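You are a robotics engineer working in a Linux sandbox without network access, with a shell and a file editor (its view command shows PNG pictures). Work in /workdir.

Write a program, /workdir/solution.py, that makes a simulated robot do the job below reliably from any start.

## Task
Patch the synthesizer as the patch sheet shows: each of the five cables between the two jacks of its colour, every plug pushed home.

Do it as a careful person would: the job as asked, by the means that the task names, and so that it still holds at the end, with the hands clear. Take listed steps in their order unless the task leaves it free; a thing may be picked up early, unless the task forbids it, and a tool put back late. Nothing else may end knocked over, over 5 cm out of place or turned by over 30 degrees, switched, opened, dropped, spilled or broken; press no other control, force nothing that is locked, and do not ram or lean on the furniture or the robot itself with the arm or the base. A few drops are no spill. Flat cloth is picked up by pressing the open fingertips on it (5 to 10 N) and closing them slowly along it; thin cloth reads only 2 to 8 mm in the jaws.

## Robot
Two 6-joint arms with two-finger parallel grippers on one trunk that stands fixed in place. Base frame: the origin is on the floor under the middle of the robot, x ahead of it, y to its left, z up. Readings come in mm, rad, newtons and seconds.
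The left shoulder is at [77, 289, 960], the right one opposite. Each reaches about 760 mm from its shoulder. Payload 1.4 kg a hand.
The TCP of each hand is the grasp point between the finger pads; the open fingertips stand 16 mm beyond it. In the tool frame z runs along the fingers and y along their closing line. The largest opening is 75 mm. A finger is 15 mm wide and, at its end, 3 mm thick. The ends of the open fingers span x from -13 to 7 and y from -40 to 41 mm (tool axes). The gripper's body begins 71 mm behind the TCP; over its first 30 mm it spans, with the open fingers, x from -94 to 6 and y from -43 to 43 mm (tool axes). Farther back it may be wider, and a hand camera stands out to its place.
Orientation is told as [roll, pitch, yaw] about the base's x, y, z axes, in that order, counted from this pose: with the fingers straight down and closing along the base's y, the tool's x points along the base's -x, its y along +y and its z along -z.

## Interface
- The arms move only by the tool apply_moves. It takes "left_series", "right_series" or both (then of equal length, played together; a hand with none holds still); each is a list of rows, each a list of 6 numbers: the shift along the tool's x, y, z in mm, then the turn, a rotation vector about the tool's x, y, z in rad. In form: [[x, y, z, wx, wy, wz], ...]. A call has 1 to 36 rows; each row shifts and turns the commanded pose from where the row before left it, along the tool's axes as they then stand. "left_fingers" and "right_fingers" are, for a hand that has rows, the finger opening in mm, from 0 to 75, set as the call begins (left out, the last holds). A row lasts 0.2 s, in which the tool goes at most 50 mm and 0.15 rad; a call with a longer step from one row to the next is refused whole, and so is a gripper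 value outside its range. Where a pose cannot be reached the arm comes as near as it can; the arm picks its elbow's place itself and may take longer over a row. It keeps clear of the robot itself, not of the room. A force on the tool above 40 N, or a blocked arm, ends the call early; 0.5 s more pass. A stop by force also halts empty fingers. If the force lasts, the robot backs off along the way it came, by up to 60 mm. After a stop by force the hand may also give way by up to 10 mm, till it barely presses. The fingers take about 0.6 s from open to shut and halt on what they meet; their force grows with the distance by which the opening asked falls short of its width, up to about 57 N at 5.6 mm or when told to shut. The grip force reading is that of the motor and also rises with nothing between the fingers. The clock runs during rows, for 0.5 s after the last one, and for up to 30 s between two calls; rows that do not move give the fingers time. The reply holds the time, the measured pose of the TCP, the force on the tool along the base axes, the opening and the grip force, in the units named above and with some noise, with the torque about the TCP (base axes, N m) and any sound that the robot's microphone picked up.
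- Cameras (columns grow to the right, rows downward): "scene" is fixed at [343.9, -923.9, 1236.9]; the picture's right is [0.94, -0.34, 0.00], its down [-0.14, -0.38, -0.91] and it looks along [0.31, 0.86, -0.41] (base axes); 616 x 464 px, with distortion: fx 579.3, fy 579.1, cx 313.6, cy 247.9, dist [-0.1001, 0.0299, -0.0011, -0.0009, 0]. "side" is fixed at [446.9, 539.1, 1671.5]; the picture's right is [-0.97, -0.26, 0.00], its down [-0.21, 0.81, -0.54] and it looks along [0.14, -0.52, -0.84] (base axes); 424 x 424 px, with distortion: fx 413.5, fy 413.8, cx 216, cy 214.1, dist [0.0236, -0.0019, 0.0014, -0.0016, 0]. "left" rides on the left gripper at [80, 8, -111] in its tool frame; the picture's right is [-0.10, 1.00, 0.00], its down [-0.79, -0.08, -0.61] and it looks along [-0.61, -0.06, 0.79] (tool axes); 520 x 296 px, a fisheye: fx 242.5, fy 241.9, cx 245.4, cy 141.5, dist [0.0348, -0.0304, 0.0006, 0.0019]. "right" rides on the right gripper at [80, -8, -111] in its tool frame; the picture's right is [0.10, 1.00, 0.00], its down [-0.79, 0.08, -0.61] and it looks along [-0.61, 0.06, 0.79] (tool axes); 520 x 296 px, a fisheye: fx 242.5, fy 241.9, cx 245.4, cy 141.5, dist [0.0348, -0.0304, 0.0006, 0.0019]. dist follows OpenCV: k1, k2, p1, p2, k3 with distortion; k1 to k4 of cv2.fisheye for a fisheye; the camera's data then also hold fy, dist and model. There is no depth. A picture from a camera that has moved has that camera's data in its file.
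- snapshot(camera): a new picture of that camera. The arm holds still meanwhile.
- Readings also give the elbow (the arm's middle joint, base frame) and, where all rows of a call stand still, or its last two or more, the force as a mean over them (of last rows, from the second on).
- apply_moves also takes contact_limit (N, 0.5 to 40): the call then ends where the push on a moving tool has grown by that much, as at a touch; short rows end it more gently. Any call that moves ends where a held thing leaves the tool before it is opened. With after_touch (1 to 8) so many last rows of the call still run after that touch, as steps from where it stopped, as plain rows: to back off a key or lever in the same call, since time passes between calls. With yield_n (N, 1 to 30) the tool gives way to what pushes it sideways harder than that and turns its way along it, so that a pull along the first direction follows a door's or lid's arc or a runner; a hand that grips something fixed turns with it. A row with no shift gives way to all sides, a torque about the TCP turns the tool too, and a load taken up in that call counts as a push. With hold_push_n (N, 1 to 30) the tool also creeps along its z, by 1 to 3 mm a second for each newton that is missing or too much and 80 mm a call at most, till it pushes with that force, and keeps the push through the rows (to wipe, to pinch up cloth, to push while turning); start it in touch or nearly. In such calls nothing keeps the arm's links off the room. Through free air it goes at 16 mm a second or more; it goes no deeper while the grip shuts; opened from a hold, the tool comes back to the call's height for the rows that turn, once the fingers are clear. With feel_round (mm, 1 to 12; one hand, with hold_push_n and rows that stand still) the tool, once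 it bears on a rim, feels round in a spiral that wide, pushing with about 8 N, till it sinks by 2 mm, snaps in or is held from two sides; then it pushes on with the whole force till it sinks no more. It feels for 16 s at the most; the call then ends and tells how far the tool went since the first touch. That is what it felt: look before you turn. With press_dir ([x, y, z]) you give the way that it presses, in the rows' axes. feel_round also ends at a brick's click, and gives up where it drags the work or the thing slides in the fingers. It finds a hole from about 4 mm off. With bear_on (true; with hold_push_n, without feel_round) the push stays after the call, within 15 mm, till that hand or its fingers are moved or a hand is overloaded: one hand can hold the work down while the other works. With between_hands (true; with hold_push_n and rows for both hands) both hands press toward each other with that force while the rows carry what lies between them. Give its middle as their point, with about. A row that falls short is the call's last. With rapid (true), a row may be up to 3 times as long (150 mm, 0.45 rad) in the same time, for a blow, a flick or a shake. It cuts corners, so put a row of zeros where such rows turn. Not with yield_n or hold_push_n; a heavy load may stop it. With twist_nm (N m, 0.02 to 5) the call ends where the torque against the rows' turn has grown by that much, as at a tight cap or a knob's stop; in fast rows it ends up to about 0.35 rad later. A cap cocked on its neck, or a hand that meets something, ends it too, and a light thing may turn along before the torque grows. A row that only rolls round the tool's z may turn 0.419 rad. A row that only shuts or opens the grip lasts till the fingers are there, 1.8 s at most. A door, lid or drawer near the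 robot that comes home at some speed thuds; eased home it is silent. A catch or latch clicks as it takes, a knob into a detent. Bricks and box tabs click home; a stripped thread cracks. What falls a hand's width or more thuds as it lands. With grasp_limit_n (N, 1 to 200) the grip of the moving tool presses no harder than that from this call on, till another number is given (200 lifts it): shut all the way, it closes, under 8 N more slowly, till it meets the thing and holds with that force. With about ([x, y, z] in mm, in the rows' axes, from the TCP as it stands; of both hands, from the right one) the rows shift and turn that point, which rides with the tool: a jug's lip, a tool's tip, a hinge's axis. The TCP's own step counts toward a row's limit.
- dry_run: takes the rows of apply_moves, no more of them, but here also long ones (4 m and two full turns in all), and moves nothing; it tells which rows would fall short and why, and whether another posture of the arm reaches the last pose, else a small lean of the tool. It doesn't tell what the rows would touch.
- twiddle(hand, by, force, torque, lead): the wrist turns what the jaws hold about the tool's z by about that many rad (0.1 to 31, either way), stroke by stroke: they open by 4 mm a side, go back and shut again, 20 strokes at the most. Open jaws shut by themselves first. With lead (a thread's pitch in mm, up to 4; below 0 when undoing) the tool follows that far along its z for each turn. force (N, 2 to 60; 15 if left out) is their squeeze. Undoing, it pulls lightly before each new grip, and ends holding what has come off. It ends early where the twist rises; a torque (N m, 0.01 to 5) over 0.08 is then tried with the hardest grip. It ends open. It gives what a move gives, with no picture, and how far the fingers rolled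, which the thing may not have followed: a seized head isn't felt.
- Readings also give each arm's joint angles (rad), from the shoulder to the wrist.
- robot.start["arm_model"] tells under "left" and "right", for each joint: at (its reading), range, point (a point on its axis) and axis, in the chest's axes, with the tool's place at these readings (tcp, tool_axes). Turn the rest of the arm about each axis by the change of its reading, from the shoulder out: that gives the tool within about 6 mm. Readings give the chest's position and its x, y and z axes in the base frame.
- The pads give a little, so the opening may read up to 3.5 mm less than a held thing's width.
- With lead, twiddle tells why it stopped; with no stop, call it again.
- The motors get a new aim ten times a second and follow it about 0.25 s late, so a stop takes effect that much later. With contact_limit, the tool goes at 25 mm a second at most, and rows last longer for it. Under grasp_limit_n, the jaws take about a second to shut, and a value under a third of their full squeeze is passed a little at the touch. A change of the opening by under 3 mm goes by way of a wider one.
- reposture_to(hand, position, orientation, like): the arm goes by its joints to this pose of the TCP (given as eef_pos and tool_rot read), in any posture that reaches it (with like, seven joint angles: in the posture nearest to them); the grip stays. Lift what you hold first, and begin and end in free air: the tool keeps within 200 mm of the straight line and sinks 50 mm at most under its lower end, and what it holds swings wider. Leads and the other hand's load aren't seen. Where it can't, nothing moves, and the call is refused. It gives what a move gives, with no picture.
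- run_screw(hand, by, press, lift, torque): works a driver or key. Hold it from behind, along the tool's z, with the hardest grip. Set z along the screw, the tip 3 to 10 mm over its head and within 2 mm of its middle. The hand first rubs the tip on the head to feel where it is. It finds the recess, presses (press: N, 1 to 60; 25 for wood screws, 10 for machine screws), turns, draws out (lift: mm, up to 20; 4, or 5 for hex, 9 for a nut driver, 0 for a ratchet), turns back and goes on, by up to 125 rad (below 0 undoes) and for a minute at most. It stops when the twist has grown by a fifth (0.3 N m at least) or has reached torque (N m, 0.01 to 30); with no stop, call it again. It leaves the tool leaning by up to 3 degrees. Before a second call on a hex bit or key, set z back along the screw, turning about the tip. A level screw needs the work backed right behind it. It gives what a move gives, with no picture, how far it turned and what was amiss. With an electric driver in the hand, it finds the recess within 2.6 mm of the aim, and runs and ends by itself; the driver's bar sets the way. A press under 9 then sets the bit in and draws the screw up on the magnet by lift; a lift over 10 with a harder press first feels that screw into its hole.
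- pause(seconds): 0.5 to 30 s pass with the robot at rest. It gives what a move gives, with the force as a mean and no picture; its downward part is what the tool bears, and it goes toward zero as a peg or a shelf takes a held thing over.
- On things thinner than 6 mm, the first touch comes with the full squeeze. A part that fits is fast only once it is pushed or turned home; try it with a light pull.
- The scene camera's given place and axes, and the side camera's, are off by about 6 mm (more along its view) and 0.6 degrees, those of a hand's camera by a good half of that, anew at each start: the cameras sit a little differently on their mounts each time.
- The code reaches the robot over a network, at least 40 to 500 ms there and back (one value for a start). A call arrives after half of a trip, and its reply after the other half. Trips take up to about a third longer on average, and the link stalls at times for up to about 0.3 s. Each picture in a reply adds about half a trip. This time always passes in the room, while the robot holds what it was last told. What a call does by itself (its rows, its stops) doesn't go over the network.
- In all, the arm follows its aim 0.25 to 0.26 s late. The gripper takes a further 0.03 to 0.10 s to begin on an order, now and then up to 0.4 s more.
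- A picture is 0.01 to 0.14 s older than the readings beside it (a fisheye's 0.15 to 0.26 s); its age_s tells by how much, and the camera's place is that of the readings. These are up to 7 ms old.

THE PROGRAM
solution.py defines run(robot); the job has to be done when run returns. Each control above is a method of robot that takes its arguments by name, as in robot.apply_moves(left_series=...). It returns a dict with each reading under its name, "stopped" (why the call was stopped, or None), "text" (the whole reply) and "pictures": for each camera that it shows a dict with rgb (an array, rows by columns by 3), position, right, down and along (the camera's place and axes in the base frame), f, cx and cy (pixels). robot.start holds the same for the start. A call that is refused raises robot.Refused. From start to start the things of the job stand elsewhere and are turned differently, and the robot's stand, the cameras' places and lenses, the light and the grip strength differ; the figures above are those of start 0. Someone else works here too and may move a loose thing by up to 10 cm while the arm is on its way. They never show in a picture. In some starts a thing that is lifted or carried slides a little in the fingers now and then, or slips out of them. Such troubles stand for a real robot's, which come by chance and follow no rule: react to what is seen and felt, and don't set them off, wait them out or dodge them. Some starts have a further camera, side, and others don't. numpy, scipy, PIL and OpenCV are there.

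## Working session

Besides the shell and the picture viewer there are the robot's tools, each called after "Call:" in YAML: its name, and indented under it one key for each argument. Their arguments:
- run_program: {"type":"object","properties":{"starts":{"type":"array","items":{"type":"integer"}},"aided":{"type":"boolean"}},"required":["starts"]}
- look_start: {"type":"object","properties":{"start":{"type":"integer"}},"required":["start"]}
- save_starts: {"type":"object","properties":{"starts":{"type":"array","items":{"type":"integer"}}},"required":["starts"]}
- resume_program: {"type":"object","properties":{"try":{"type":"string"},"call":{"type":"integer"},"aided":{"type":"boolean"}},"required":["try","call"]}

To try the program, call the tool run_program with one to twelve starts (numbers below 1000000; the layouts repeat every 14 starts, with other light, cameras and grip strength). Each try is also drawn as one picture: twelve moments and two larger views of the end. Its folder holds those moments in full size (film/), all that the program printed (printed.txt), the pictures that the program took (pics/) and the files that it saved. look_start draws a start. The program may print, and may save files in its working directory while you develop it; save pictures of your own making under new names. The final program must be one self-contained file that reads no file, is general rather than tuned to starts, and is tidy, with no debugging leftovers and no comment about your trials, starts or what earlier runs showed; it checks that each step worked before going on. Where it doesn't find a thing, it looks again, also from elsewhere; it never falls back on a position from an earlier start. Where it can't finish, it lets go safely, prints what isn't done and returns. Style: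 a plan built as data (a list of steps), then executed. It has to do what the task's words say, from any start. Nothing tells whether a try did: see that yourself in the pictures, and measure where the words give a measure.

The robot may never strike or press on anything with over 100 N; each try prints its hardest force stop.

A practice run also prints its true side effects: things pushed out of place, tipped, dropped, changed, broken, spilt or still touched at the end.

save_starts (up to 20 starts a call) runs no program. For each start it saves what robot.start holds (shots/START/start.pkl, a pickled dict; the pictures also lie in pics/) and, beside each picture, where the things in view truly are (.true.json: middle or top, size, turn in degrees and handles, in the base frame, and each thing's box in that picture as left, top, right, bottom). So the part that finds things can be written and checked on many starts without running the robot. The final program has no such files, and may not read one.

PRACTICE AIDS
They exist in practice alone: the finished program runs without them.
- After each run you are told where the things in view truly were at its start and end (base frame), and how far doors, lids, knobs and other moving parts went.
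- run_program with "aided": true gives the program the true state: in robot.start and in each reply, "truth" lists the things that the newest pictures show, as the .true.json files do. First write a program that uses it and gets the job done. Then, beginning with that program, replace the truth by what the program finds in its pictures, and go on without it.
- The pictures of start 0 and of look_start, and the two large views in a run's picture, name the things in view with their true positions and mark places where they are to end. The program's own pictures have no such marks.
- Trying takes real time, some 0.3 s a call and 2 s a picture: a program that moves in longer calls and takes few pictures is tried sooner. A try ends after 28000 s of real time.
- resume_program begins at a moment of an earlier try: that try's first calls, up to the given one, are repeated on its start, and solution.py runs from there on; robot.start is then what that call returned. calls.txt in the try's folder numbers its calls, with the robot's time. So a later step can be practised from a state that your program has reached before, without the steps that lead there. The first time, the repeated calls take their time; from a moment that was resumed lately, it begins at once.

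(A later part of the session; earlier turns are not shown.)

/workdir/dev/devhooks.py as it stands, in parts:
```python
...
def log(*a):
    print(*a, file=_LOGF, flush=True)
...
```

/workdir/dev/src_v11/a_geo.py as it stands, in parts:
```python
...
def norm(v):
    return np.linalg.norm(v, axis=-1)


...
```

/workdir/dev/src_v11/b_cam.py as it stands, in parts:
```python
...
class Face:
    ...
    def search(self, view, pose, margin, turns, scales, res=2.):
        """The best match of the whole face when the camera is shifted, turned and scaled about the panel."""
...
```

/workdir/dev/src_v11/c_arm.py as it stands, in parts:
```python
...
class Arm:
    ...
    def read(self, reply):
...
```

View /workdir/dev/m.png

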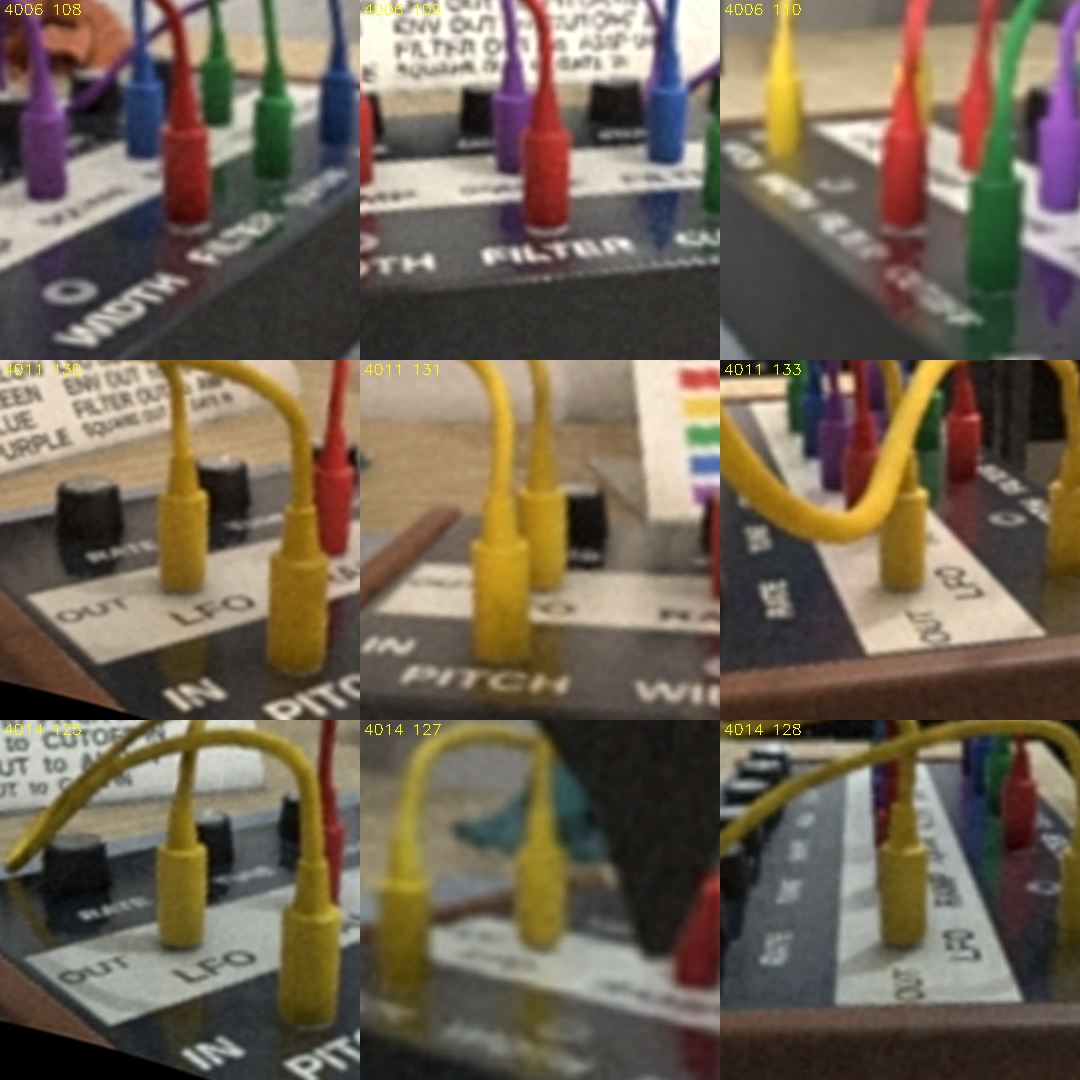

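```bash
cd /workdir/dev && cat > t9.py <<'EOF'
import re,glob
T={'4006':{'IN2':808,'OUT0':807,'OUT4':807},'4007':{'OUT4':807},'4008':{},'4009':{'OUT1':807},'4010':{'OUT4':807,'OUT3':807},'4011':{'OUT1':807,'OUT0':808,'OUT4':807,'OUT3':807},'4013':{'OUT1':807},'4014':{'OUT0':808,'IN3':807,'OUT3':807,'OUT2':807},'4015':{'IN0':807},'4016':{'IN0':807,'OUT0':807},'4017':{'IN0':807,'OUT3':807,'IN5':807}}
rows=[]
def vec(s): return [float(x) for x in s.split()]
for st in T:
    L=open(f'/workdir/runs/029_start{st}/log.txt').read().split('\n');last={}
    for i,l in enumerate(L):
        m=re.match(r'=+ a \w+ plug into (\w+) jack (\d)',l)
        if m: j=m[1]+str(int(m[2])-1);rg=0;prev=None
        if l.startswith('regrip'): rg+=1
        m=re.match(r'push (\d+) tip \[(.*?)\] \[(.*?)\] (\d)',l)
        if m:
            if m[4]!='0':
                nx=[x for x in L[i+1:i+6] if ' t=' in x]
                a0=[x for x in L[i-3:i] if ' t=' in x][-1]
                z=lambda x: vec(re.search(r'at=\[(.*?)\]',x)[1])[2]
                F=lambda x: vec(re.search(r'F=\[(.*?)\]',x)[1])
                last[j]=(int(m[1]),prev,vec(m[2])[2],vec(m[3])[2],round(z(nx[0])-z(a0),1),F(nx[0])[2],round(z(nx[1])-z(nx[0]),1),F(nx[1])[2],rg)
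            prev=vec(m[2])[2]
    for j,r in last.items(): rows.append((T[st].get(j,806),st,j)+r)
print('z st jack force prevdepth depth Fz rise Fz_after rise_open Fz_open regrips')
for r in sorted(rows,key=lambda r:(-r[0],r[5])): print(*r)
EOF
python t9.py
```

```text
z st jack force prevdepth depth Fz rise Fz_after rise_open Fz_open regrips
808 4014 OUT0 17 -17.5 -22.2 7.4 10.8 -8.4 0.4 -1.7 0
808 4011 OUT0 11 -13.9 -18.8 10.0 5.0 3.6 0.0 0.6 1
808 4006 IN2 8 -11.5 -15.8 8.7 3.8 0.8 0.7 -1.5 1
807 4010 OUT3 14 -14.4 -21.5 8.6 8.0 -3.9 -0.5 0.6 0
807 4006 OUT0 14 -15.6 -20.8 12.8 7.8 -3.3 1.7 -1.3 0
807 4017 IN0 17 -14.6 -20.7 8.3 6.3 0.3 0.2 -0.9 1
807 4010 OUT4 14 -15.9 -20.6 9.5 7.9 -6.3 -0.6 -0.4 0
807 4014 OUT2 11 -16.1 -20.6 8.5 5.5 -0.3 0.7 0.1 1
807 4011 OUT3 14 -15.9 -20.1 7.5 5.7 0.1 0.0 0.0 1
807 4011 OUT4 14 -14.0 -19.5 7.9 5.1 0.1 0.6 0.1 1
807 4011 OUT1 11 -13.2 -18.5 7.8 4.4 0.2 -0.1 -0.4 1
807 4015 IN0 14 -13.8 -17.8 11.7 4.3 2.6 0.4 0.6 0
807 4017 OUT3 11 -12.5 -17.7 7.6 4.7 0.7 0.9 -0.1 0
807 4009 OUT1 11 -12.4 -17.6 8.1 4.5 0.0 -0.4 0.0 1
807 4006 OUT4 14 -12.2 -17.1 8.0 5.9 2.5 -0.1 0.2 1
807 4016 OUT0 17 -12.5 -16.9 11.6 3.5 0.6 1.2 0.8 0
807 4013 OUT1 8 -11.5 -16.8 7.6 2.9 1.4 -0.2 -0.7 0
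807 4014 OUT3 8 -11.8 -16.7 7.7 3.2 2.1 0.0 1.2 0
807 4017 IN5 11 -11.7 -16.7 8.2 3.9 3.5 0.1 0.6 0
807 4014 IN3 8 -11.2 -16.3 8.5 3.2 0.1 -0.3 0.5 0
807 4007 OUT4 8 -12.0 -13.2 6.3 1.2 5.5 -0.3 1.0 2
806 4009 OUT0 17 -21.4 -24.0 14.4 10.2 -2.2 0.5 -2.2 0
806 4008 OUT0 14 -14.5 -22.5 12.2 8.3 -4.7 0.1 -1.5 0
806 4017 OUT0 17 -17.6 -22.3 11.7 8.0 -3.0 0.3 -1.0 0
806 4008 OUT1 14 -17.1 -21.9 11.8 8.1 -3.8 -0.5 0.5 0
806 4010 OUT2 17 -17.7 -21.8 10.9 7.1 1.2 0.1 1.3 0
806 4006 OUT3 14 -16.3 -21.5 10.2 8.2 -5.9 2.0 -2.2 0
806 4010 OUT0 14 -16.2 -21.4 11.5 7.2 -2.4 -0.4 0.2 0
806 4006 IN3 17 -17.9 -21.1 13.4 8.0 -2.1 0.0 -1.1 0
806 4008 IN0 17 -15.3 -21.0 12.8 6.9 0.1 0.0 1.3 1
806 4017 IN2 17 -15.4 -21.0 12.4 7.3 -4.0 -0.4 -1.5 0
806 4007 OUT3 14 -17.6 -20.9 8.7 4.3 0.9 -0.3 -0.7 1
806 4010 IN3 14 -14.3 -20.8 10.4 7.0 -2.9 -0.7 0.2 0
806 4010 IN2 17 -17.7 -20.7 13.1 6.6 0.3 0.5 0.0 1
806 4011 OUT2 14 -17.2 -20.7 11.2 5.8 0.7 0.1 0.1 1
806 4010 IN0 17 -17.6 -20.5 14.3 6.7 0.3 -0.6 -0.3 1
806 4015 OUT1 11 -16.0 -20.5 11.4 4.3 1.2 0.1 -0.3 1
806 4017 OUT2 17 -15.9 -20.5 11.9 6.8 -4.9 0.5 -1.0 0
806 4006 IN5 14 -16.1 -20.4 15.4 7.8 -6.6 1.1 -2.0 0
806 4009 IN4 14 -16.9 -20.4 13.8 6.8 1.0 0.0 -1.5 1
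806 4008 IN4 14 -16.6 -20.3 13.1 6.0 -1.9 0.3 -2.3 0
806 4011 IN0 14 -17.1 -20.3 11.3 5.5 0.1 0.4 -1.1 1
806 4015 OUT3 14 -14.3 -20.3 12.6 5.9 -1.6 0.1 -0.5 0
806 4010 IN4 14 -14.1 -20.2 10.4 6.6 -2.4 3.1 1.8 0
806 4007 IN0 17 -16.8 -20.1 13.1 5.8 0.1 0.0 0.5 0
806 4009 OUT4 14 -16.2 -20.1 13.2 6.3 1.4 -0.4 0.1 1
806 4008 OUT3 14 -14.6 -20.0 10.7 6.1 -0.8 0.4 -1.2 0
806 4013 OUT4 14 -16.1 -20.0 12.9 6.5 -1.3 0.1 -0.1 0
806 4016 OUT3 11 -15.3 -20.0 17.2 6.0 -0.7 1.4 -0.7 0
806 4006 OUT2 14 -14.2 -19.9 8.0 6.0 -5.3 -0.5 -1.7 0
806 4011 IN5 14 -13.1 -19.8 10.0 6.1 0.0 -1.1 0.5 1
806 4013 OUT2 14 -15.9 -19.8 8.9 4.8 0.5 0.3 -0.5 1
806 4013 OUT0 11 -15.2 -19.8 10.5 5.3 0.3 0.1 -0.8 0
806 4014 IN0 14 -16.7 -19.8 12.7 6.7 -0.1 2.1 -0.5 1
806 4007 IN4 17 -15.8 -19.7 9.0 4.1 0.2 0.8 -0.5 1
806 4008 OUT2 14 -16.0 -19.7 12.4 5.7 1.1 0.3 0.4 1
806 4009 IN3 11 -16.4 -19.7 12.2 4.9 1.6 -0.5 -1.7 1
806 4015 OUT2 14 -15.2 -19.7 12.3 5.4 2.0 -0.4 0.0 1
806 4008 IN5 14 -15.3 -19.5 10.6 6.3 -5.2 -0.4 -0.1 0
806 4009 OUT2 11 -13.9 -19.5 9.2 4.8 -0.1 0.0 -1.5 1
806 4008 OUT4 11 -16.0 -19.4 9.8 4.5 0.3 0.5 0.5 1
806 4011 IN4 14 -15.5 -19.4 12.2 5.5 0.9 0.1 -0.8 1
806 4013 OUT3 14 -13.8 -19.4 7.3 4.9 -2.4 -0.2 0.4 0
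806 4008 IN2 17 -15.9 -19.2 16.9 7.0 -0.1 0.1 -0.4 1
806 4013 IN3 14 -14.6 -19.1 9.6 4.6 0.5 0.4 -0.1 1
806 4013 IN0 11 -13.6 -19.1 8.1 4.9 -3.9 0.1 -0.7 0
806 4008 IN3 11 -14.5 -19.0 10.5 4.6 0.2 -0.2 -1.3 1
806 4017 OUT4 11 -12.8 -19.0 8.6 5.0 -0.9 -0.2 -0.6 0
806 4006 IN4 11 -15.5 -18.9 13.0 4.9 -0.3 1.5 -0.2 1
806 4007 OUT1 11 -13.0 -18.8 10.4 3.5 1.8 0.3 1.1 0
806 4007 IN2 14 -15.5 -18.8 16.9 4.2 4.4 0.6 2.1 0
806 4013 IN2 11 -15.1 -18.8 14.1 4.9 1.7 0.7 -0.4 0
806 4009 OUT3 11 -12.8 -18.7 7.9 4.7 0.4 0.0 -0.1 1
806 4013 IN4 14 -13.7 -18.7 7.3 4.2 6.1 0.4 -0.8 1
806 4014 IN2 14 -13.1 -18.7 11.3 5.6 -0.5 0.1 -1.7 1
806 4017 IN4 11 -15.8 -18.7 12.2 4.3 0.3 -0.1 -0.9 1
806 4007 OUT2 14 -13.5 -18.6 10.9 4.0 0.2 0.5 -0.3 1
806 4009 IN0 14 -13.6 -18.6 10.9 5.8 0.2 0.2 -0.9 1
806 4015 IN4 11 -13.9 -18.6 13.1 3.9 6.5 0.4 0.7 1
806 4010 IN5 17 -14.4 -18.5 17.7 5.7 1.4 -0.1 -0.7 1
806 4013 IN5 14 -14.3 -18.4 11.2 3.9 0.2 0.2 -1.0 1
806 4015 OUT0 11 -13.8 -18.4 10.1 3.9 1.2 0.2 0.0 0
806 4007 OUT0 11 -12.6 -18.2 7.2 3.3 0.0 0.4 0.9 0
806 4014 OUT1 11 -12.9 -18.2 9.6 4.5 3.1 0.9 0.0 1
806 4016 IN5 11 -12.9 -18.2 12.9 4.5 -0.2 0.2 -1.8 0
806 4007 IN3 17 -14.6 -18.0 15.2 3.8 1.6 0.0 1.2 1
806 4009 IN2 14 -12.7 -18.0 12.9 6.0 0.8 -0.2 -0.2 1
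806 4009 IN5 11 -13.6 -17.9 9.8 4.5 -0.7 -0.9 -0.4 0
806 4011 IN2 11 -12.0 -17.9 6.8 3.8 0.2 0.0 0.5 1
806 4010 OUT1 11 -12.5 -17.8 7.3 4.8 0.0 0.0 0.0 1
806 4011 IN3 14 -13.3 -17.7 10.0 4.4 0.0 -0.1 -0.8 1
806 4016 OUT1 14 -14.0 -17.7 11.0 4.0 -1.3 0.1 -0.3 0
806 4015 IN3 11 -12.7 -17.3 10.2 3.7 0.5 0.1 -0.2 0
806 4014 OUT4 8 -11.0 -17.2 9.4 3.5 1.6 -0.3 0.2 0
806 4014 IN4 8 -11.4 -17.2 11.3 3.0 4.2 0.2 1.0 0
806 4016 OUT2 8 -13.4 -17.2 19.1 2.7 5.0 0.8 -0.2 0
806 4016 IN4 8 -11.7 -16.9 10.1 2.7 0.6 -0.2 -0.1 0
806 4006 OUT1 8 -13.0 -16.8 10.2 3.6 2.1 1.6 0.3 1
806 4014 IN5 8 -11.8 -16.7 11.5 2.3 5.8 -0.3 1.2 0
806 4015 IN2 11 -11.0 -16.2 9.3 3.2 2.4 0.6 -0.1 0
806 4007 IN5 17 -13.0 -16.1 13.1 3.8 0.8 -0.4 1.2 2
806 4017 IN3 11 -10.7 -16.0 6.6 3.2 0.2 -0.2 1.0 1
806 4006 IN0 8 -10.2 -15.8 11.0 3.1 2.9 1.2 0.0 1
806 4016 IN3 5 None -14.9 7.4 0.3 8.2 0.7 -0.8 0
806 4015 IN5 8 -9.2 -14.4 8.1 0.8 7.3 0.0 1.2 0
806 4016 OUT4 5 -13.9 -14.2 17.3 1.5 10.4 2.0 0.1 2
806 4016 IN2 14 -9.7 -14.1 8.2 3.0 0.5 -0.4 0.0 1
806 4017 OUT1 17 -8.8 -14.0 13.5 5.7 2.5 0.6 0.6 1
806 4015 OUT4 8 -7.4 -11.9 8.2 0.1 7.3 1.0 -0.3 1
```

```bash
cd /workdir/dev && cat > t10.py <<'EOF'
import re,glob
rows=[]
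def vec(s): return [float(x) for x in s.split()]
for f in sorted(glob.glob('/workdir/runs/02[789]_*/log.txt')):
    L=open(f).read().split('\n');seq=None
    for i,l in enumerate(L):
        m=re.match(r'=+ a (\w+) plug into (\w+) jack (\d)',l)
        if m: j=m[2]+str(int(m[3])-1);seq=None;n=0
        m=re.match(r'enter tip \[(.*?)\] \[(.*?)\]',l)
        if m: ent=vec(m[1])[2];seq=[];n+=1
        m=re.match(r'push (\d+) tip \[(.*?)\] \[(.*?)\] (\d)',l)
        if m and seq is not None: seq.append((int(m[1]),vec(m[2])[2],vec(m[3])[2]))
        if l.startswith('regrip') and seq:
            rest=[]
            for x in L[i:]:
                if x.startswith('====='): break
                if x.startswith('TROUBLE'): rest.append('T');break
                if 'snap' in x: rest.append('S');break
                if x.startswith('regrip'): rest.append(x.split()[-1])
            rows.append((round(seq[-1][1]+.45*seq[-1][0],1),f.split('/')[-2][:3]+f.split('/')[-2][-5:],j,n,ent,seq[-1],rest));seq=None
for r in sorted(rows,reverse=True): 
    if r[0]>-8 or r[-1][-1]!='S': print(*r)
print(len(rows))
EOF
python t10.py
```

```text
-3.3 027t2005 IN3 1 -5.3 (5, -5.6, 0.9) ['0.2]', 'T']
-3.7 028t3015 IN0 2 -5.2 (5, -5.9, 1.9) ['0.0', '0.0', 'T']
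-3.8 028t3015 IN3 1 -5.3 (5, -6.1, 1.8) ['0.0', '0.0', 'T']
-3.9 029t4011 OUT0 4 -5.2 (8, -7.5, 10.4) ['0.0', '0.8', 'T']
-4.2 028t3023 OUT1 3 -5.1 (5, -6.5, 3.7) ['10.8', 'S']
-4.2 028t3018 OUT3 7 -5.4 (5, -6.4, 6.4) ['10.6', 'S']
-4.5 028t3022 OUT1 6 -5.6 (5, -6.7, 3.9) ['10.7', '10.7', 'S']
-4.9 029t4010 IN5 1 -5.4 (8, -8.5, 5.4) ['10.5', 'S']
-5.0 029t4008 IN0 1 -6.1 (5, -7.2, 3.1) ['0.0', '0.0', 'T']
-5.0 029t4007 IN3 1 -4.9 (5, -7.3, 4.4) ['10.4', 'S']
-5.2 029t4007 OUT4 1 -5.4 (5, -7.4, 3.3) ['10.4', '10.4', 'S']
-5.3 029t4017 OUT1 2 -7.2 (8, -8.9, 5.1) ['10.5', 'S']
-5.3 029t4011 IN5 1 -6.9 (5, -7.6, 0.8) ['10.3', 'S']
-5.3 028t3013 IN3 1 -5.4 (5, -7.6, 3.7) ['10.5', 'S']
-5.3 028t3013 IN0 1 -5.4 (17, -13.0, 12.2) ['10.5', 'S']
-5.5 029t4017 OUT1 1 -5.0 (8, -9.1, 2.7) ['10.5', 'S']
-5.5 029t4016 IN2 1 -6.0 (5, -7.7, 1.6) ['10.6', 'S']
-5.5 029t4014 OUT0 1 -6.3 (5, -7.7, 1.0) ['0.0', '0.0', 'T']
-5.5 029t4013 IN3 1 -6.4 (5, -7.8, 3.7) ['10.8', 'S']
-5.5 028t3013 OUT4 1 -5.3 (5, -7.8, 1.7) ['10.5', 'S']
-5.7 029t4007 OUT2 1 -6.8 (5, -7.9, 2.8) ['10.4', 'S']
-5.7 029t4007 IN5 1 -7.5 (5, -7.9, 3.6) ['10.4', 'S']
-5.7 027t2012 IN4 1 -5.8 (5, -7.9, 4.0) ['-0.6]', 'S']
-5.8 029t4017 IN0 2 -6.1 (8, -9.4, 2.6) ['10.2', 'S']
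-5.8 029t4015 OUT4 1 -6.9 (5, -8.1, 5.7) ['10.5', 'S']
-5.8 029t4010 IN0 3 -4.9 (5, -8.0, 3.0) ['10.5', 'S']
-5.8 029t4008 IN2 1 -5.0 (5, -8.1, 3.3) ['10.6', 'S']
-5.8 028t3019 IN3 2 -5.4 (5, -8.0, 4.3) ['10.5', 'S']
-5.8 028t3013 IN4 1 -5.8 (5, -8.0, 2.2) ['10.4', '10.1', 'S']
-5.8 027t2007 IN3 1 -5.2 (5, -8.1, 3.5) [']', 'S']
-5.9 029t4015 IN4 1 -5.2 (5, -8.2, 3.3) ['10.5', 'S']
-5.9 029t4010 IN2 1 -6.9 (5, -8.2, 2.5) ['10.5', 'S']
-5.9 029t4007 OUT3 1 -6.5 (5, -8.2, 3.2) ['10.4', 'S']
-5.9 028t3019 IN2 1 -6.8 (5, -8.2, 1.0) ['10.5', 'S']
-6.1 029t4013 OUT2 1 -6.2 (5, -8.3, 2.2) ['10.8', 'S']
-6.1 028t3023 IN0 1 -6.4 (5, -8.3, 3.1) ['10.6', 'S']
-6.1 027t2012 IN5 1 -5.5 (5, -8.3, 4.4) ['-0.1]', 'S']
-6.1 027t2005 IN3 1 -6.6 (5, -8.3, 3.8) ['0.5]', 'S']
-6.2 029t4013 IN4 1 -6.7 (5, -8.4, 1.3) ['10.8', 'S']
-6.2 029t4010 OUT1 1 -5.5 (5, -8.4, 2.7) ['10.5', 'S']
-6.2 029t4009 IN2 1 -7.5 (5, -8.4, 2.8) ['10.6', 'S']
-6.2 029t4007 IN5 2 -6.7 (5, -8.5, 1.3) ['10.4', 'S']
-6.2 029t4007 IN5 2 -7.5 (5, -8.5, 4.5) ['10.4', '10.4', 'S']
-6.2 027t2028 IN0 1 -6.9 (5, -8.5, 3.7) [']', 'S']
-6.2 027t2024 IN2 2 -7.5 (5, -8.4, 5.4) ['-0.3]', 'S']
-6.2 027t2014 OUT1 2 -7.8 (5, -8.4, 4.6) ['-0.1]', '-0.7]', 'S']
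-6.3 029t4017 IN3 4 -7.2 (5, -8.6, 7.2) ['10.5', 'S']
-6.3 029t4015 OUT2 1 -6.0 (5, -8.6, 3.5) ['10.5', 'S']
-6.3 029t4008 OUT2 1 -6.3 (5, -8.6, 2.6) ['10.6', 'S']
-6.3 028t3014 OUT1 1 -6.5 (5, -8.6, 2.7) ['10.6', 'S']
-6.3 028t3014 IN3 1 -5.3 (5, -8.6, 3.5) ['10.6', 'S']
-6.4 029t4011 IN4 1 -5.6 (8, -10.0, 4.7) ['10.3', 'S']
-6.4 029t4007 IN4 1 -4.9 (8, -10.0, 5.0) ['10.7', 'S']
-6.4 028t3020 IN2 2 -7.2 (5, -8.7, 5.5) ['10.6', 'S']
-6.4 028t3010 IN3 1 -6.7 (5, -8.7, 3.6) ['10.8', 'S']
-6.4 027t2014 OUT2 1 -7.4 (5, -8.7, 2.3) [']', 'S']
-6.4 027t2009 OUT3 1 -6.4 (5, -8.7, 3.6) ['1.6]', 'S']
-6.4 027t2008 IN0 1 -6.0 (5, -8.7, 4.0) ['0.1]', 'S']
-6.4 027t2007 OUT4 1 -6.0 (5, -8.7, 5.6) ['-0.4]', 'S']
-6.5 029t4014 IN2 3 -5.3 (8, -10.1, 8.8) ['10.5', 'S']
-6.5 029t4008 IN3 1 -5.5 (8, -10.1, 6.4) ['10.9', 'S']
-6.6 029t4011 OUT4 1 -5.9 (5, -8.8, 2.1) ['10.4', 'S']
-6.6 027t2015 IN0 2 -7.3 (5, -8.8, 6.1) ['0.9]', 'S']
-6.7 028t3021 IN0 1 -7.0 (5, -8.9, 4.3) ['10.3', 'S']
-6.7 028t3017 OUT4 1 -4.8 (5, -8.9, 2.4) ['10.4', 'S']
-6.7 028t3014 OUT4 1 -5.3 (5, -8.9, 1.2) ['10.4', 'S']
-6.7 028t3010 IN5 1 -7.0 (5, -8.9, 3.7) ['10.6', 'S']
-6.7 027t2008 OUT3 1 -7.7 (5, -8.9, 3.2) ['2.6]', 'S']
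-6.7 027t2005 IN4 1 -6.5 (17, -14.3, 8.6) ['1.3]', 'S']
-6.8 029t4012 OUT3 4 -5.1 (5, -9.1, 2.9) ['10.3', 'S']
-6.8 029t4011 OUT0 3 -5.4 (17, -14.4, 17.7) ['10.8', '10.4', '4.6', '0.0', 'T']
-6.8 029t4011 OUT0 2 -6.1 (5, -9.1, 2.7) ['10.4', 'S']
-6.8 029t4011 IN3 2 -8.0 (5, -9.0, 3.1) ['10.3', 'S']
-6.8 029t4011 IN2 1 -6.8 (5, -9.0, 3.6) ['10.4', 'S']
-6.8 029t4011 IN0 1 -5.9 (5, -9.0, 4.8) ['10.6', 'S']
-6.8 029t4009 OUT1 2 -6.8 (5, -9.1, 3.3) ['10.6', 'S']
-6.8 028t3021 OUT3 1 -5.4 (5, -9.0, 2.7) ['10.6', 'S']
-6.8 028t3018 OUT1 1 -7.3 (5, -9.1, 2.9) ['10.3', 'S']
-6.8 028t3018 IN2 1 -6.7 (5, -9.0, 2.9) ['10.6', 'S']
-6.8 028t3015 IN4 1 -6.8 (5, -9.0, 4.8) ['10.4', 'S']
-6.8 027t2014 IN4 1 -6.5 (5, -9.0, 2.6) ['-0.2]', 'S']
-6.8 027t2007 IN4 1 -6.0 (5, -9.0, 2.5) ['0.2]', 'S']
-6.8 027t2005 OUT3 1 -8.6 (5, -9.1, 3.6) ['-0.7]', '1.]', '0.8]', 'S']
-6.9 029t4009 IN0 1 -8.2 (5, -9.2, 3.1) ['10.6', 'S']
-6.9 028t3021 IN2 1 -6.8 (5, -9.2, 3.5) ['10.6', 'S']
-6.9 027t2015 IN5 1 -7.4 (5, -9.2, 3.5) ['0.5]', 'S']
-6.9 027t2014 OUT3 1 -7.3 (5, -9.2, 4.0) ['0.6]', 'S']
-6.9 027t2014 IN2 2 -6.4 (5, -9.2, 3.7) [']', 'S']
-6.9 027t2012 IN0 1 -5.3 (5, -9.2, 3.1) ['-0.7]', 'S']
-7.1 028t3015 OUT4 1 -7.4 (5, -9.3, 3.4) ['10.4', 'S']
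-7.1 028t3014 OUT3 1 -6.7 (5, -9.3, 2.5) ['10.9', 'S']
-7.1 028t3010 OUT4 1 -6.0 (5, -9.3, 3.3) ['10.6', 'S']
-7.2 029t4013 IN5 2 -7.7 (5, -9.4, 3.0) ['10.5', 'S']
-7.2 028t3017 IN4 2 -7.4 (5, -9.5, 6.1) ['10.4', 'S']
-7.2 028t3017 IN0 1 -4.9 (5, -9.4, 6.5) ['10.4', 'S']
-7.2 028t3015 OUT3 1 -7.3 (5, -9.4, 1.3) ['10.4', 'S']
-7.2 028t3014 OUT2 1 -6.7 (5, -9.4, 4.1) ['10.6', 'S']
-7.2 028t3012 IN3 3 -7.0 (5, -9.5, 6.1) ['10.4', 'S']
-7.2 027t2010 IN5 1 -7.9 (5, -9.5, 5.5) ['-0.3]', 'S']
-7.2 027t2007 IN5 1 -8.3 (5, -9.4, 6.8) ['-0.7]', 'S']
-7.3 029t4014 IN0 1 -8.3 (5, -9.6, 2.6) ['10.4', 'S']
-7.3 029t4009 OUT3 1 -7.0 (5, -9.6, 3.1) ['10.6', 'S']
-7.3 029t4006 OUT4 1 -7.3 (5, -9.6, 2.8) ['10.6', 'S']
-7.3 028t3021 IN5 1 -7.9 (5, -9.6, 4.7) ['10.6', 'S']
-7.3 028t3021 IN4 1 -6.3 (5, -9.6, 3.7) ['10.6', 'S']
-7.3 028t3013 OUT1 3 -5.1 (17, -15.0, 12.2) ['10.5', 'S']
-7.3 027t2028 IN3 3 -8.7 (5, -9.6, 2.4) ['-0.1]', 'S']
-7.3 027t2024 IN4 1 -7.4 (5, -9.6, 3.4) [']', 'S']
-7.3 027t2008 OUT4 2 -8.5 (5, -9.6, 4.5) ['0.1]', 'S']
-7.4 029t4012 IN3 1 -7.5 (5, -9.7, 2.7) ['10.5', 'S']
-7.4 028t3023 OUT0 1 -7.3 (5, -9.7, 4.8) ['10.3', 'S']
-7.4 028t3019 OUT2 1 -6.7 (5, -9.7, 6.2) ['10.5', 'S']
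-7.4 028t3018 IN5 1 -8.0 (5, -9.7, 5.3) ['10.6', '10.6', '10.6', 'T']
-7.4 028t3017 IN3 2 -7.1 (5, -9.7, 5.4) ['10.4', 'S']
-7.4 028t3012 IN4 1 -6.2 (5, -9.7, 3.1) ['10.4', 'S']
-7.4 027t2015 OUT2 1 -7.9 (5, -9.7, 4.5) ['0.6]', 'S']
-7.4 027t2008 IN3 1 -7.5 (5, -9.7, 3.4) [']', 'S']
-7.5 029t4008 IN0 1 -5.7 (8, -11.1, 4.6) ['10.2', 'S']
-7.5 028t3013 IN5 2 -6.6 (17, -15.2, 7.8) ['10.3', '10.3', 'S']
-7.6 029t4011 OUT3 1 -8.4 (5, -9.8, 2.7) ['10.6', 'S']
-7.6 028t3019 OUT4 2 -6.6 (5, -9.8, 5.1) ['10.8', 'S']
-7.7 029t4017 IN4 1 -7.5 (5, -9.9, 5.8) ['10.8', 'S']
-7.7 029t4015 OUT1 1 -6.3 (5, -9.9, 5.2) ['10.5', 'S']
-7.7 029t4009 OUT4 1 -7.2 (5, -9.9, 3.4) ['10.6', 'S']
-7.7 028t3021 OUT1 1 -6.9 (5, -9.9, 4.0) ['10.6', 'S']
-7.7 028t3017 IN5 3 -7.8 (5, -9.9, 7.1) ['10.4', 'S']
-7.7 027t2024 IN3 1 -8.5 (5, -9.9, 3.1) ['-0.1]', 'S']
-7.7 027t2014 IN0 2 -6.9 (5, -9.9, 3.3) ['0.1]', 'S']
-7.8 029t4011 OUT1 1 -8.0 (5, -10.0, 5.2) ['10.6', 'S']
-7.8 027t2005 OUT0 2 -6.8 (5, -10.0, 5.2) ['-0.5]', 'S']
-7.9 029t4012 IN4 1 -7.5 (5, -10.2, 5.8) ['10.7', 'S']
-7.9 028t3021 OUT0 1 -6.2 (5, -10.2, 3.3) ['10.6', 'S']
-7.9 027t2009 IN3 1 -8.5 (5, -10.2, 5.7) ['1.2]', 'S']
-9.8 029t4016 OUT4 1 -7.8 (5, -12.1, 15.6) ['10.4', '10.6', '9.7', 'T']
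-11.7 027t2012 OUT0 4 -7.4 (17, -19.4, 16.1) ['0.6]', 'T']
-12.5 027t2024 OUT1 2 -8.6 (17, -20.2, 20.4) ['0.7]', '-0.7]', '-0.3]', 'T']
-12.7 027t2012 OUT1 1 -7.7 (17, -20.4, 15.8) ['0.4]', '-0.5]', ']', 'T']
178
```

```bash
cd /workdir && grep -nE "=====|TROUBLE|stopped|MOVED|force" runs/029_start4007/log.txt | cut -c1-260 | head -50
```

```text
92:========= the purple cable out from behind the synthesizer
135:========= the purple cable out from behind the synthesizer
180:========= the purple cable out from behind the synthesizer
228:========= the purple cable out from behind the synthesizer
249:========= a green plug into OUT jack 5
332:========= a blue plug into IN jack 5
415:========= a blue plug into OUT jack 4
488:========= a green plug into IN jack 4
563:========= a purple plug into IN jack 6
641:========= a purple plug into OUT jack 3
844:TROUBLE no hand gets at a purple plug 
847:========= a yellow plug into OUT jack 1
916:========= a yellow plug into IN jack 1
1018:========= a purple plug into OUT jack 3
1041:TROUBLE no hand gets at a purple plug 
1044:========= a red plug into OUT jack 2
1113:========= a purple plug into OUT jack 3
1155:========= a purple plug into IN jack 6
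1268:========= a purple plug into OUT jack 3
1362:========= a purple plug into IN jack 6
1471:========= a purple plug into OUT jack 3
1492:   TEXT ['stopped in row 3 (right hand): the force on the tool passed its limit at 45 N (the readings are from after the stop); the commanded pose is now the measured one']
1493:  right t=1762.4 rows=6 at=[ 425.6 -256.4  788.3] err=[-12.   -7.   25.9] F=[0.3 0.5 0.9] w=32.8 {} g=0.0 stopped in row 3 (right hand): the force on the tool passed its limit at 45 N (the readings are from after the stop); the commanded pose is now the m
1498:TROUBLE the plug's body is not in the jaws (they read 0.0 mm) 
1501:========= a purple plug into OUT jack 3
1578:========= a red plug into IN jack 3
1651:========= a look at all plugs
```

```bash
cd /workdir && sed -n 1471,1500p runs/029_start4007/log.txt | cut -c1-250; sed -n 641,846p runs/029_start4007/log.txt | grep -E "LYING|grasp|stage|relay|haul|refit|TROUBLE|set down|PIN|t=.*w=1[01].*" | cut -c1-200 | awk '/t=/{if(n++%6) next} 1'
```

```text
========= a purple plug into OUT jack 3
  right t=1742.9 rows=15 at=[ 509.5 -404.3  867.4] err=[ 1.2 -2.1  3.8] F=[-0.1 -0.9  0.7] w=20.3 {} g=0.0 
  right t=1744.3 rows=3 at=[ 508.5 -403.6  865.4] err=[ 0.2 -1.4  1.9] F=[ 0.7 -0.2 -1.3] w=0.0 {'right_fingers': 0.0} g=42.2 
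[pic 146 right]
look right (17, array([-1.1, -0.2,  0.4, -0. ,  0.1,  0.2]))
  right t=1748.6 rows=7 at=[ 479.5 -282.5  863.7] err=[ 1.1 -0.3  0.3] F=[-0.3  0.  -1.2] w=0.0 {} g=42.1 
[pic 147 right]
look right (16, array([ 0.5, -0.5, -0.8, -0.2, -0. , -0.1]))
    purple at [ -71.1 -219.2  -45.4] heading 164 rise -0 evidence 1.70
    purple at [266.3 173.  -54.5] heading 0 rise 0 evidence 0.00
    purple at [267.4 159.7 -54.5] heading 0 rise 0 evidence 0.00
    purple at [ -62.4 -115.8  -33.2] heading 36 rise 36 evidence -0.16
    purple at [ 23.3 160.7 -11.5] heading 0 rise 0 evidence 0.00
    purple at [ 36.1 -37.7 -30.3] heading -63 rise 0 evidence -0.14
    purple at [ 51.5 -64.4 -33.5] heading 107 rise -0 evidence -0.31
LYING purple ['[ -71.1 -219.2  -45.4] head 164 rise -0 ev 1.7'] TRUE []
grasp right lean 65 roll 0 skew -36 bite 6.0 direct True cost 5.0 room 5.0 open 34.0 deeper 0.1 clutter 0/0
  right t=1759.2 rows=34 at=[ 425.2 -243.5  807.1] err=[-1.8 -1.9  2.5] F=[-1.9 -0.6  1.5] w=34.1 {'right_fingers': 34.0} g=0.1 
[pic 148 right]
refit by [-1.6  1.9  0.6] turn -2 evidence 0.94 [1.  1.  0.  0.9]
  right t=1761.3 rows=6 at=[ 428.1 -253.5  788. ] err=[-6.  -3.1 12.8] F=[-18.4   9.6  28.5] w=33.0 {} g=0.0 
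   TEXT ['stopped in row 3 (right hand): the force on the tool passed its limit at 45 N (the readings are from after the stop); the commanded pose is now the measured one']
  right t=1762.4 rows=6 at=[ 425.6 -256.4  788.3] err=[-12.   -7.   25.9] F=[0.3 0.5 0.9] w=32.8 {} g=0.0 stopped in row 3 (right hand): the force on the tool passed its limit at 45 N (the readings are from after the stop); the commanded pose is now 
set down off by [-10.9  -3.6  19.5  -3.9   1.7  -0.3]
  right t=1766.8 rows=7 at=[ 425.3 -256.3  788. ] err=[-0.3  0.1 -0.4] F=[-0.2  0.3 -0.4] w=0.0 {'grasp_limit_n': 10, 'right_fingers': 0.0} g=0.0 
  right t=1768.7 rows=5 at=[ 425.2 -256.4  788. ] err=[-0.4  0.  -0.4] F=[-0.1  0.4  0.2] w=34.1 {'grasp_limit_n': 200, 'right_fingers': 34.0} g=0.0 
  right t=1769.9 rows=3 at=[ 426.1 -240.6  804.4] err=[-0.7 -0.6 -0.7] F=[ 0.7  0.3 -0.7] w=34.1 {} g=0.1 
TROUBLE the plug's body is not in the jaws (they read 0.0 mm) 
  right t=1776.8 rows=29 at=[ 319.8 -460.4  993.7] err=[-0.2 -0.4  0.2] F=[ 1.  -0.7  1.1] w=34.1 {} g=0.0 
CHECKPOINT 933 19
LYING purple [] TRUE []
LYING purple [] TRUE []
LYING purple [] TRUE []
LYING purple [] TRUE []
LYING purple [] TRUE []
LYING purple [] TRUE []
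LYING purple [] TRUE []
LYING purple ['[ -3.1 -73.6 -35.3] head -108 rise -9 ev 1.2'] TRUE []
TROUBLE no hand gets at a purple plug 
```

```bash
cd /workdir && ls runs/029_start4012 | head -40 | tr '\n' ' '; cat runs/029_start4012/printed.txt 2>/dev/null | tail; grep -nE "=====|TROUBLE|MOVED" runs/029_start4012/log.txt | cut -c1-200; tail -25 runs/029_start4012/log.txt | cut -c1-220; ls -la --time-style=full-iso runs/029_start40*/log.txt | awk '{print $7,$9}'
```

```text
ck_106.pkl ck_160.pkl ck_216.pkl ck_278.pkl ck_309.pkl ck_371.pkl ck_60.pkl log.txt pics printed.txt solution.py v a red plug into OUT jack 2: no loose red plug is in sight
a red plug into OUT jack 2: no loose red plug is in sight
a red plug into OUT jack 2: no loose red plug is in sight
a red plug into OUT jack 2: no loose red plug is in sight
a red plug into OUT jack 2: no loose red plug is in sight
a red plug into OUT jack 2: no loose red plug is in sight
a red plug into OUT jack 2: no loose red plug is in sight
a red plug into OUT jack 2: no loose red plug is in sight
a red plug into OUT jack 2: no loose red plug is in sight
Not done: a red plug into OUT jack 2; a red plug into IN jack 3; a yellow plug into OUT jack 1; a yellow plug into IN jack 1; a purple plug into OUT jack 3
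78:========= the purple cable out from behind the synthesizer
82:========= a green plug into OUT jack 5
144:========= a blue plug into IN jack 5
210:========= a blue plug into OUT jack 4
287:========= a green plug into IN jack 4
371:========= a purple plug into IN jack 6
423:========= a purple plug into IN jack 6
502:========= a purple plug into OUT jack 3
513:TROUBLE the right arm finds no free way 
515:========= a purple plug into OUT jack 3
526:TROUBLE the right arm finds no free way 
528:========= a purple plug into OUT jack 3
539:TROUBLE the right arm finds no free way 
541:========= a purple plug into OUT jack 3
552:TROUBLE the right arm finds no free way 
554:========= a purple plug into OUT jack 3
565:TROUBLE the right arm finds no free way 
567:========= a yellow plug into OUT jack 1
578:TROUBLE no loose yellow plug is in sight 
580:========= a yellow plug into OUT jack 1
591:TROUBLE no loose yellow plug is in sight 
593:========= a yellow plug into OUT jack 1
604:TROUBLE no loose yellow plug is in sight 
606:========= a yellow plug into OUT jack 1
617:TROUBLE no loose yellow plug is in sight 
619:========= a yellow plug into OUT jack 1
630:TROUBLE no loose yellow plug is in sight 
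632:========= a purple plug into OUT jack 3
643:TROUBLE the right arm finds no free way 
645:========= a purple plug into OUT jack 3
656:TROUBLE the right arm finds no free way 
658:========= a purple plug into OUT jack 3
669:TROUBLE the right arm finds no free way 
671:========= a purple plug into OUT jack 3
682:TROUBLE the right arm finds no free way 
684:========= a purple plug into OUT jack 3
695:TROUBLE the right arm finds no free way 
697:========= a yellow plug into OUT jack 1
708:TROUBLE no loose yellow plug is in sight 
710:========= a yellow plug into OUT jack 1
721:TROUBLE no loose yellow plug is in sight 
723:========= a yellow plug into OUT jack 1
734:TROUBLE no loose yellow plug is in sight 
736:========= a yellow plug into OUT jack 1
747:TROUBLE no loose yellow plug is in sight 
749:========= a yellow plug into OUT jack 1
760:TROUBLE no loose yellow plug is in sight 
762:========= a purple plug into OUT jack 3
773:TROUBLE the right arm finds no free way 
775:========= a purple plug into OUT jack 3
786:TROUBLE the right arm finds no free way 
788:========= a purple plug into OUT jack 3
799:TROUBLE the right arm finds no free way 
801:========= a purple plug into OUT jack 3
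812:TROUBLE the right arm finds no free way 
814:========= a purple plug into OUT jack 3
825:TROUBLE the right arm finds no free way 
827:========= a yellow plug into OUT jack 1
838:TROUBLE no loose yellow plug is in sight 
840:========= a yellow plug into OUT jack 1
851:TROUBLE no loose yellow plug is in sight 
853:========= a yellow plug into OUT jack 1
864:TROUBLE no loose yellow plug is in sight 
866:========= a yellow plug into OUT jack 1
877:TROUBLE no loose yellow plug is in sight 
879:========= a yellow plug into OUT jack 1
890:TROUBLE no loose yellow plug is in sight 
892:========= a purple plug into OUT jack 3
903:TROUBLE the right arm finds no free way 
905:========= a purple plug into OUT jack 3
916:TROUBLE the right arm finds no free way 
918:========= a purple plug into OUT jack 3
929:TROUBLE the right arm finds no free way 
931:========= a purple plug into OUT jack 3
942:TROUBLE the right arm finds no free way 
944:========= a purple plug into OUT jack 3
955:TROUBLE the right arm finds no free way 
957:========= a yellow plug into OUT jack 1
968:TROUBLE no loose yellow plug is in sight 
970:========= a yellow plug into OUT jack 1
981:TROUBLE no loose yellow plug is in sight 
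983:========= a yellow plug into OUT jack 1
994:TROUBLE no loose yellow plug is in sight 
996:========= a yellow plug into OUT jack 1
1007:TROUBLE no loose yellow plug is in sight 
1009:========= a yellow plug into OUT jack 1
1020:TROUBLE no loose yellow plug is in sight 
1022:========= a purple plug into OUT jack 3
1033:TROUBLE the right arm finds no free way 
1035:========= a purple plug into OUT jack 3
1046:TROUBLE the right arm finds no free way 
1048:========= a purple plug into OUT jack 3
1059:TROUBLE the right arm finds no free way 
1061:========= a yellow plug into OUT jack 1
1072:TROUBLE no loose yellow plug is in sight 
1074:========= a yellow plug into OUT jack 1
1085:TROUBLE no loose yellow plug is in sight 
1087:========= a yellow plug into OUT jack 1
1098:TROUBLE no loose yellow plug is in sight 
1100:========= a yellow plug into OUT jack 1
1111:TROUBLE no loose yellow plug is in sight 
1113:========= a yellow plug into OUT jack 1
1124:TROUBLE no loose yellow plug is in sight 
1126:========= a red plug into OUT jack 2
1137:TROUBLE no loose red plug is in sight 
1139:========= a red plug into OUT jack 2
1150:TROUBLE no loose red plug is in sight 
1152:========= a red plug into OUT jack 2
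1163:TROUBLE no loose red plug is in sight 
1165:========= a red plug into OUT jack 2
1176:TROUBLE no loose red plug is in sight 
1178:========= a red plug into OUT jack 2
1189:TROUBLE no loose red plug is in sight 
1191:========= a yellow plug into OUT jack 1
1202:TROUBLE no loose yellow plug is in sight 
1204:========= a red plug into OUT jack 2
1215:TROUBLE no loose red plug is in sight 
1217:========= a red plug into OUT jack 2
1228:TROUBLE no loose red plug is in sight 
1230:========= a red plug into OUT jack 2
1241:TROUBLE no loose red plug is in sight 
1243:========= a red plug into OUT jack 2
1254:TROUBLE no loose red plug is in sight 
1256:========= a red plug into OUT jack 2
1267:TROUBLE no loose red plug is in sight 
1269:========= a red plug into OUT jack 2
1280:TROUBLE no loose red plug is in sight 
1282:========= a red plug into OUT jack 2
1293:TROUBLE no loose red plug is in sight 
1295:========= a red plug into OUT jack 2
1306:TROUBLE no loose red plug is in sight 
1308:========= a red plug into OUT jack 2
1319:TROUBLE no loose red plug is in sight 
1321:========= a red plug into OUT jack 2
1332:TROUBLE no loose red plug is in sight 
1334:========= a red plug into OUT jack 2
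1345:TROUBLE no loose red plug is in sight 
1347:========= a red plug into OUT jack 2
1358:TROUBLE no loose red plug is in sight 
1360:========= a red plug into OUT jack 2
1371:TROUBLE no loose red plug is in sight 
1373:========= a red plug into OUT jack 2
1384:TROUBLE no loose red plug is in sight 
1386:========= a red plug into OUT jack 2
1397:TROUBLE no loose red plug is in sight 
1399:========= a red plug into OUT jack 2
1410:TROUBLE no loose red plug is in sight 
1412:========= a red plug into OUT jack 2
1423:TROUBLE no loose red plug is in sight 
1425:========= a red plug into OUT jack 2
1436:TROUBLE no loose red plug is in sight 
1438:========= a red plug into OUT jack 2
1449:TROUBLE no loose red plug is in sight 
1451:========= a red plug into OUT jack 2
1462:TROUBLE no loose red plug is in sight 
1464:========= a red plug into OUT jack 2
1475:TROUBLE no loose red plug is in sight 
1477:========= a look at all plugs
LYING red [] TRUE []
LYING red [] TRUE []
LYING red [] TRUE []
LYING red [] TRUE []
LYING red [] TRUE []
LYING red [] TRUE []
LYING red [] TRUE []
TROUBLE no loose red plug is in sight 
CHECKPOINT 371 81
========= a red plug into OUT jack 2
LYING red [] TRUE []
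LYING red [] TRUE []
LYING red [] TRUE []
LYING red [] TRUE []
LYING red [] TRUE []
LYING red [] TRUE []
LYING red [] TRUE []
LYING red [] TRUE []
LYING red [] TRUE []
LYING red [] TRUE []
TROUBLE no loose red plug is in sight 
CHECKPOINT 371 82
========= a look at all plugs
REVIEWED [] {('IN', 3): 3.0, ('IN', 4): 3.0, ('IN', 5): 3.0, ('OUT', 3): 3.0, ('OUT', 4): 3.0}
cpu 3655.01981469
12:31:55.255530370 runs/029_start4006/log.txt
12:50:45.831571691 runs/029_start4007/log.txt
12:36:35.539540614 runs/029_start4008/log.txt
12:32:48.643532321 runs/029_start4009/log.txt
12:29:09.931524327 runs/029_start4010/log.txt
12:41:39.827551735 runs/029_start4011/log.txt
13:20:32.963637010 runs/029_start4012/log.txt
12:27:04.983519761 runs/029_start4013/log.txt
12:39:16.047546480 runs/029_start4014/log.txt
12:29:03.999524110 runs/029_start4015/log.txt
13:04:16.684444272 runs/029_start4016/log.txt
12:41:44.243551897 runs/029_start4017/log.txt
```

```bash
cd /workdir/dev && cat > t11.py <<'EOF'
import re,glob
import numpy as np
def vec(s): return np.array([float(x) for x in s.split()])
out=[]
for f in sorted(glob.glob('/workdir/runs/02[789]_*/log.txt')):
    L=[l for l in open(f).read().split('\n') if not l.startswith('   TEXT')]
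    for i,l in enumerate(L):
        if l.startswith('set down off by'):
            ms=[x for x in L[i-3:i] if ' t=' in x]
            near=[x for x in ms if 'rows=6' in x or 'rows=7' in x][-1:] if len(ms)>2 else ms[:1]
            x=ms[-2] if len(ms)>=2 else ms[-1]
            F=vec(re.search(r'F=\[(.*?)\]',x)[1]);e=vec(re.search(r'err=\[(.*?)\]',x)[1])
            nxt=[y for y in L[i+1:i+7] if y.startswith('TROUBLE')]
            out.append((round(float(np.linalg.norm(F)),1),F,e,f.split('/')[-2],i,nxt[:1]))
out.sort(key=lambda o:-o[0]);print(len(out))
for o in out[:14]: print(*o)
EOF
python t11.py
```

```text
522
35.3 [-18.4   9.6  28.5] [-6.  -3.1 12.8] 029_start4007 1480 ["TROUBLE the plug's body is not in the jaws (they read 0.0 mm) "]
10.0 [1.1 1.7 9.8] [ 6.4  0.3 11.8] 027_start2014 635 ["TROUBLE the plug's body is not in the jaws (they read 0.0 mm) "]
8.3 [-0.3  1.1  8.2] [-0.9  0.5  4.6] 027_start2007 801 []
6.2 [ 5.9  1.5 -1.3] [-2.1 -0.2 -2. ] 027_start2005 1158 ["TROUBLE the plug's body is not in the jaws (they read 0.0 mm) "]
5.3 [ 4.9  0.6 -1.8] [-2.  -1.5 -1.8] 027_start2005 131 ["TROUBLE the plug's body is not in the jaws (they read 0.0 mm) "]
5.3 [-4.8 -2.3  0.1] [2.4 1.  1.7] 029_start4016 447 []
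5.2 [-5.1  0.   1.2] [ 2.9  0.6 -0.7] 027_start2015 839 []
5.2 [-3.3  0.7  3.9] [ 0.1 -0.8  3.2] 028_start3015 155 []
5.2 [-5.1  1.1 -0.1] [2.  0.1 4.7] 029_start4009 121 []
5.2 [ 1.3 -3.5  3.6] [ 2.5 -4.2  4.3] 029_start4016 704 []
5.0 [ 4.7  1.  -1.5] [ 0.1 -3.9 -1. ] 027_start2005 1416 ["TROUBLE the plug's body is not in the jaws (they read 0.0 mm) "]
4.8 [ 4.6  0.8 -1.1] [-2.  -0.8 -2.7] 027_start2005 183 ["TROUBLE the plug's body is not in the jaws (they read 0.0 mm) "]
4.7 [ 0.6 -0.4  4.6] [-4.7  0.8  6.9] 027_start2014 605 ["TROUBLE the plug's body is not in the jaws (they read 0.0 mm) "]
4.7 [-4.3 -1.4  1.1] [ 1.7 -0.2  2.8] 028_start3015 145 []
```

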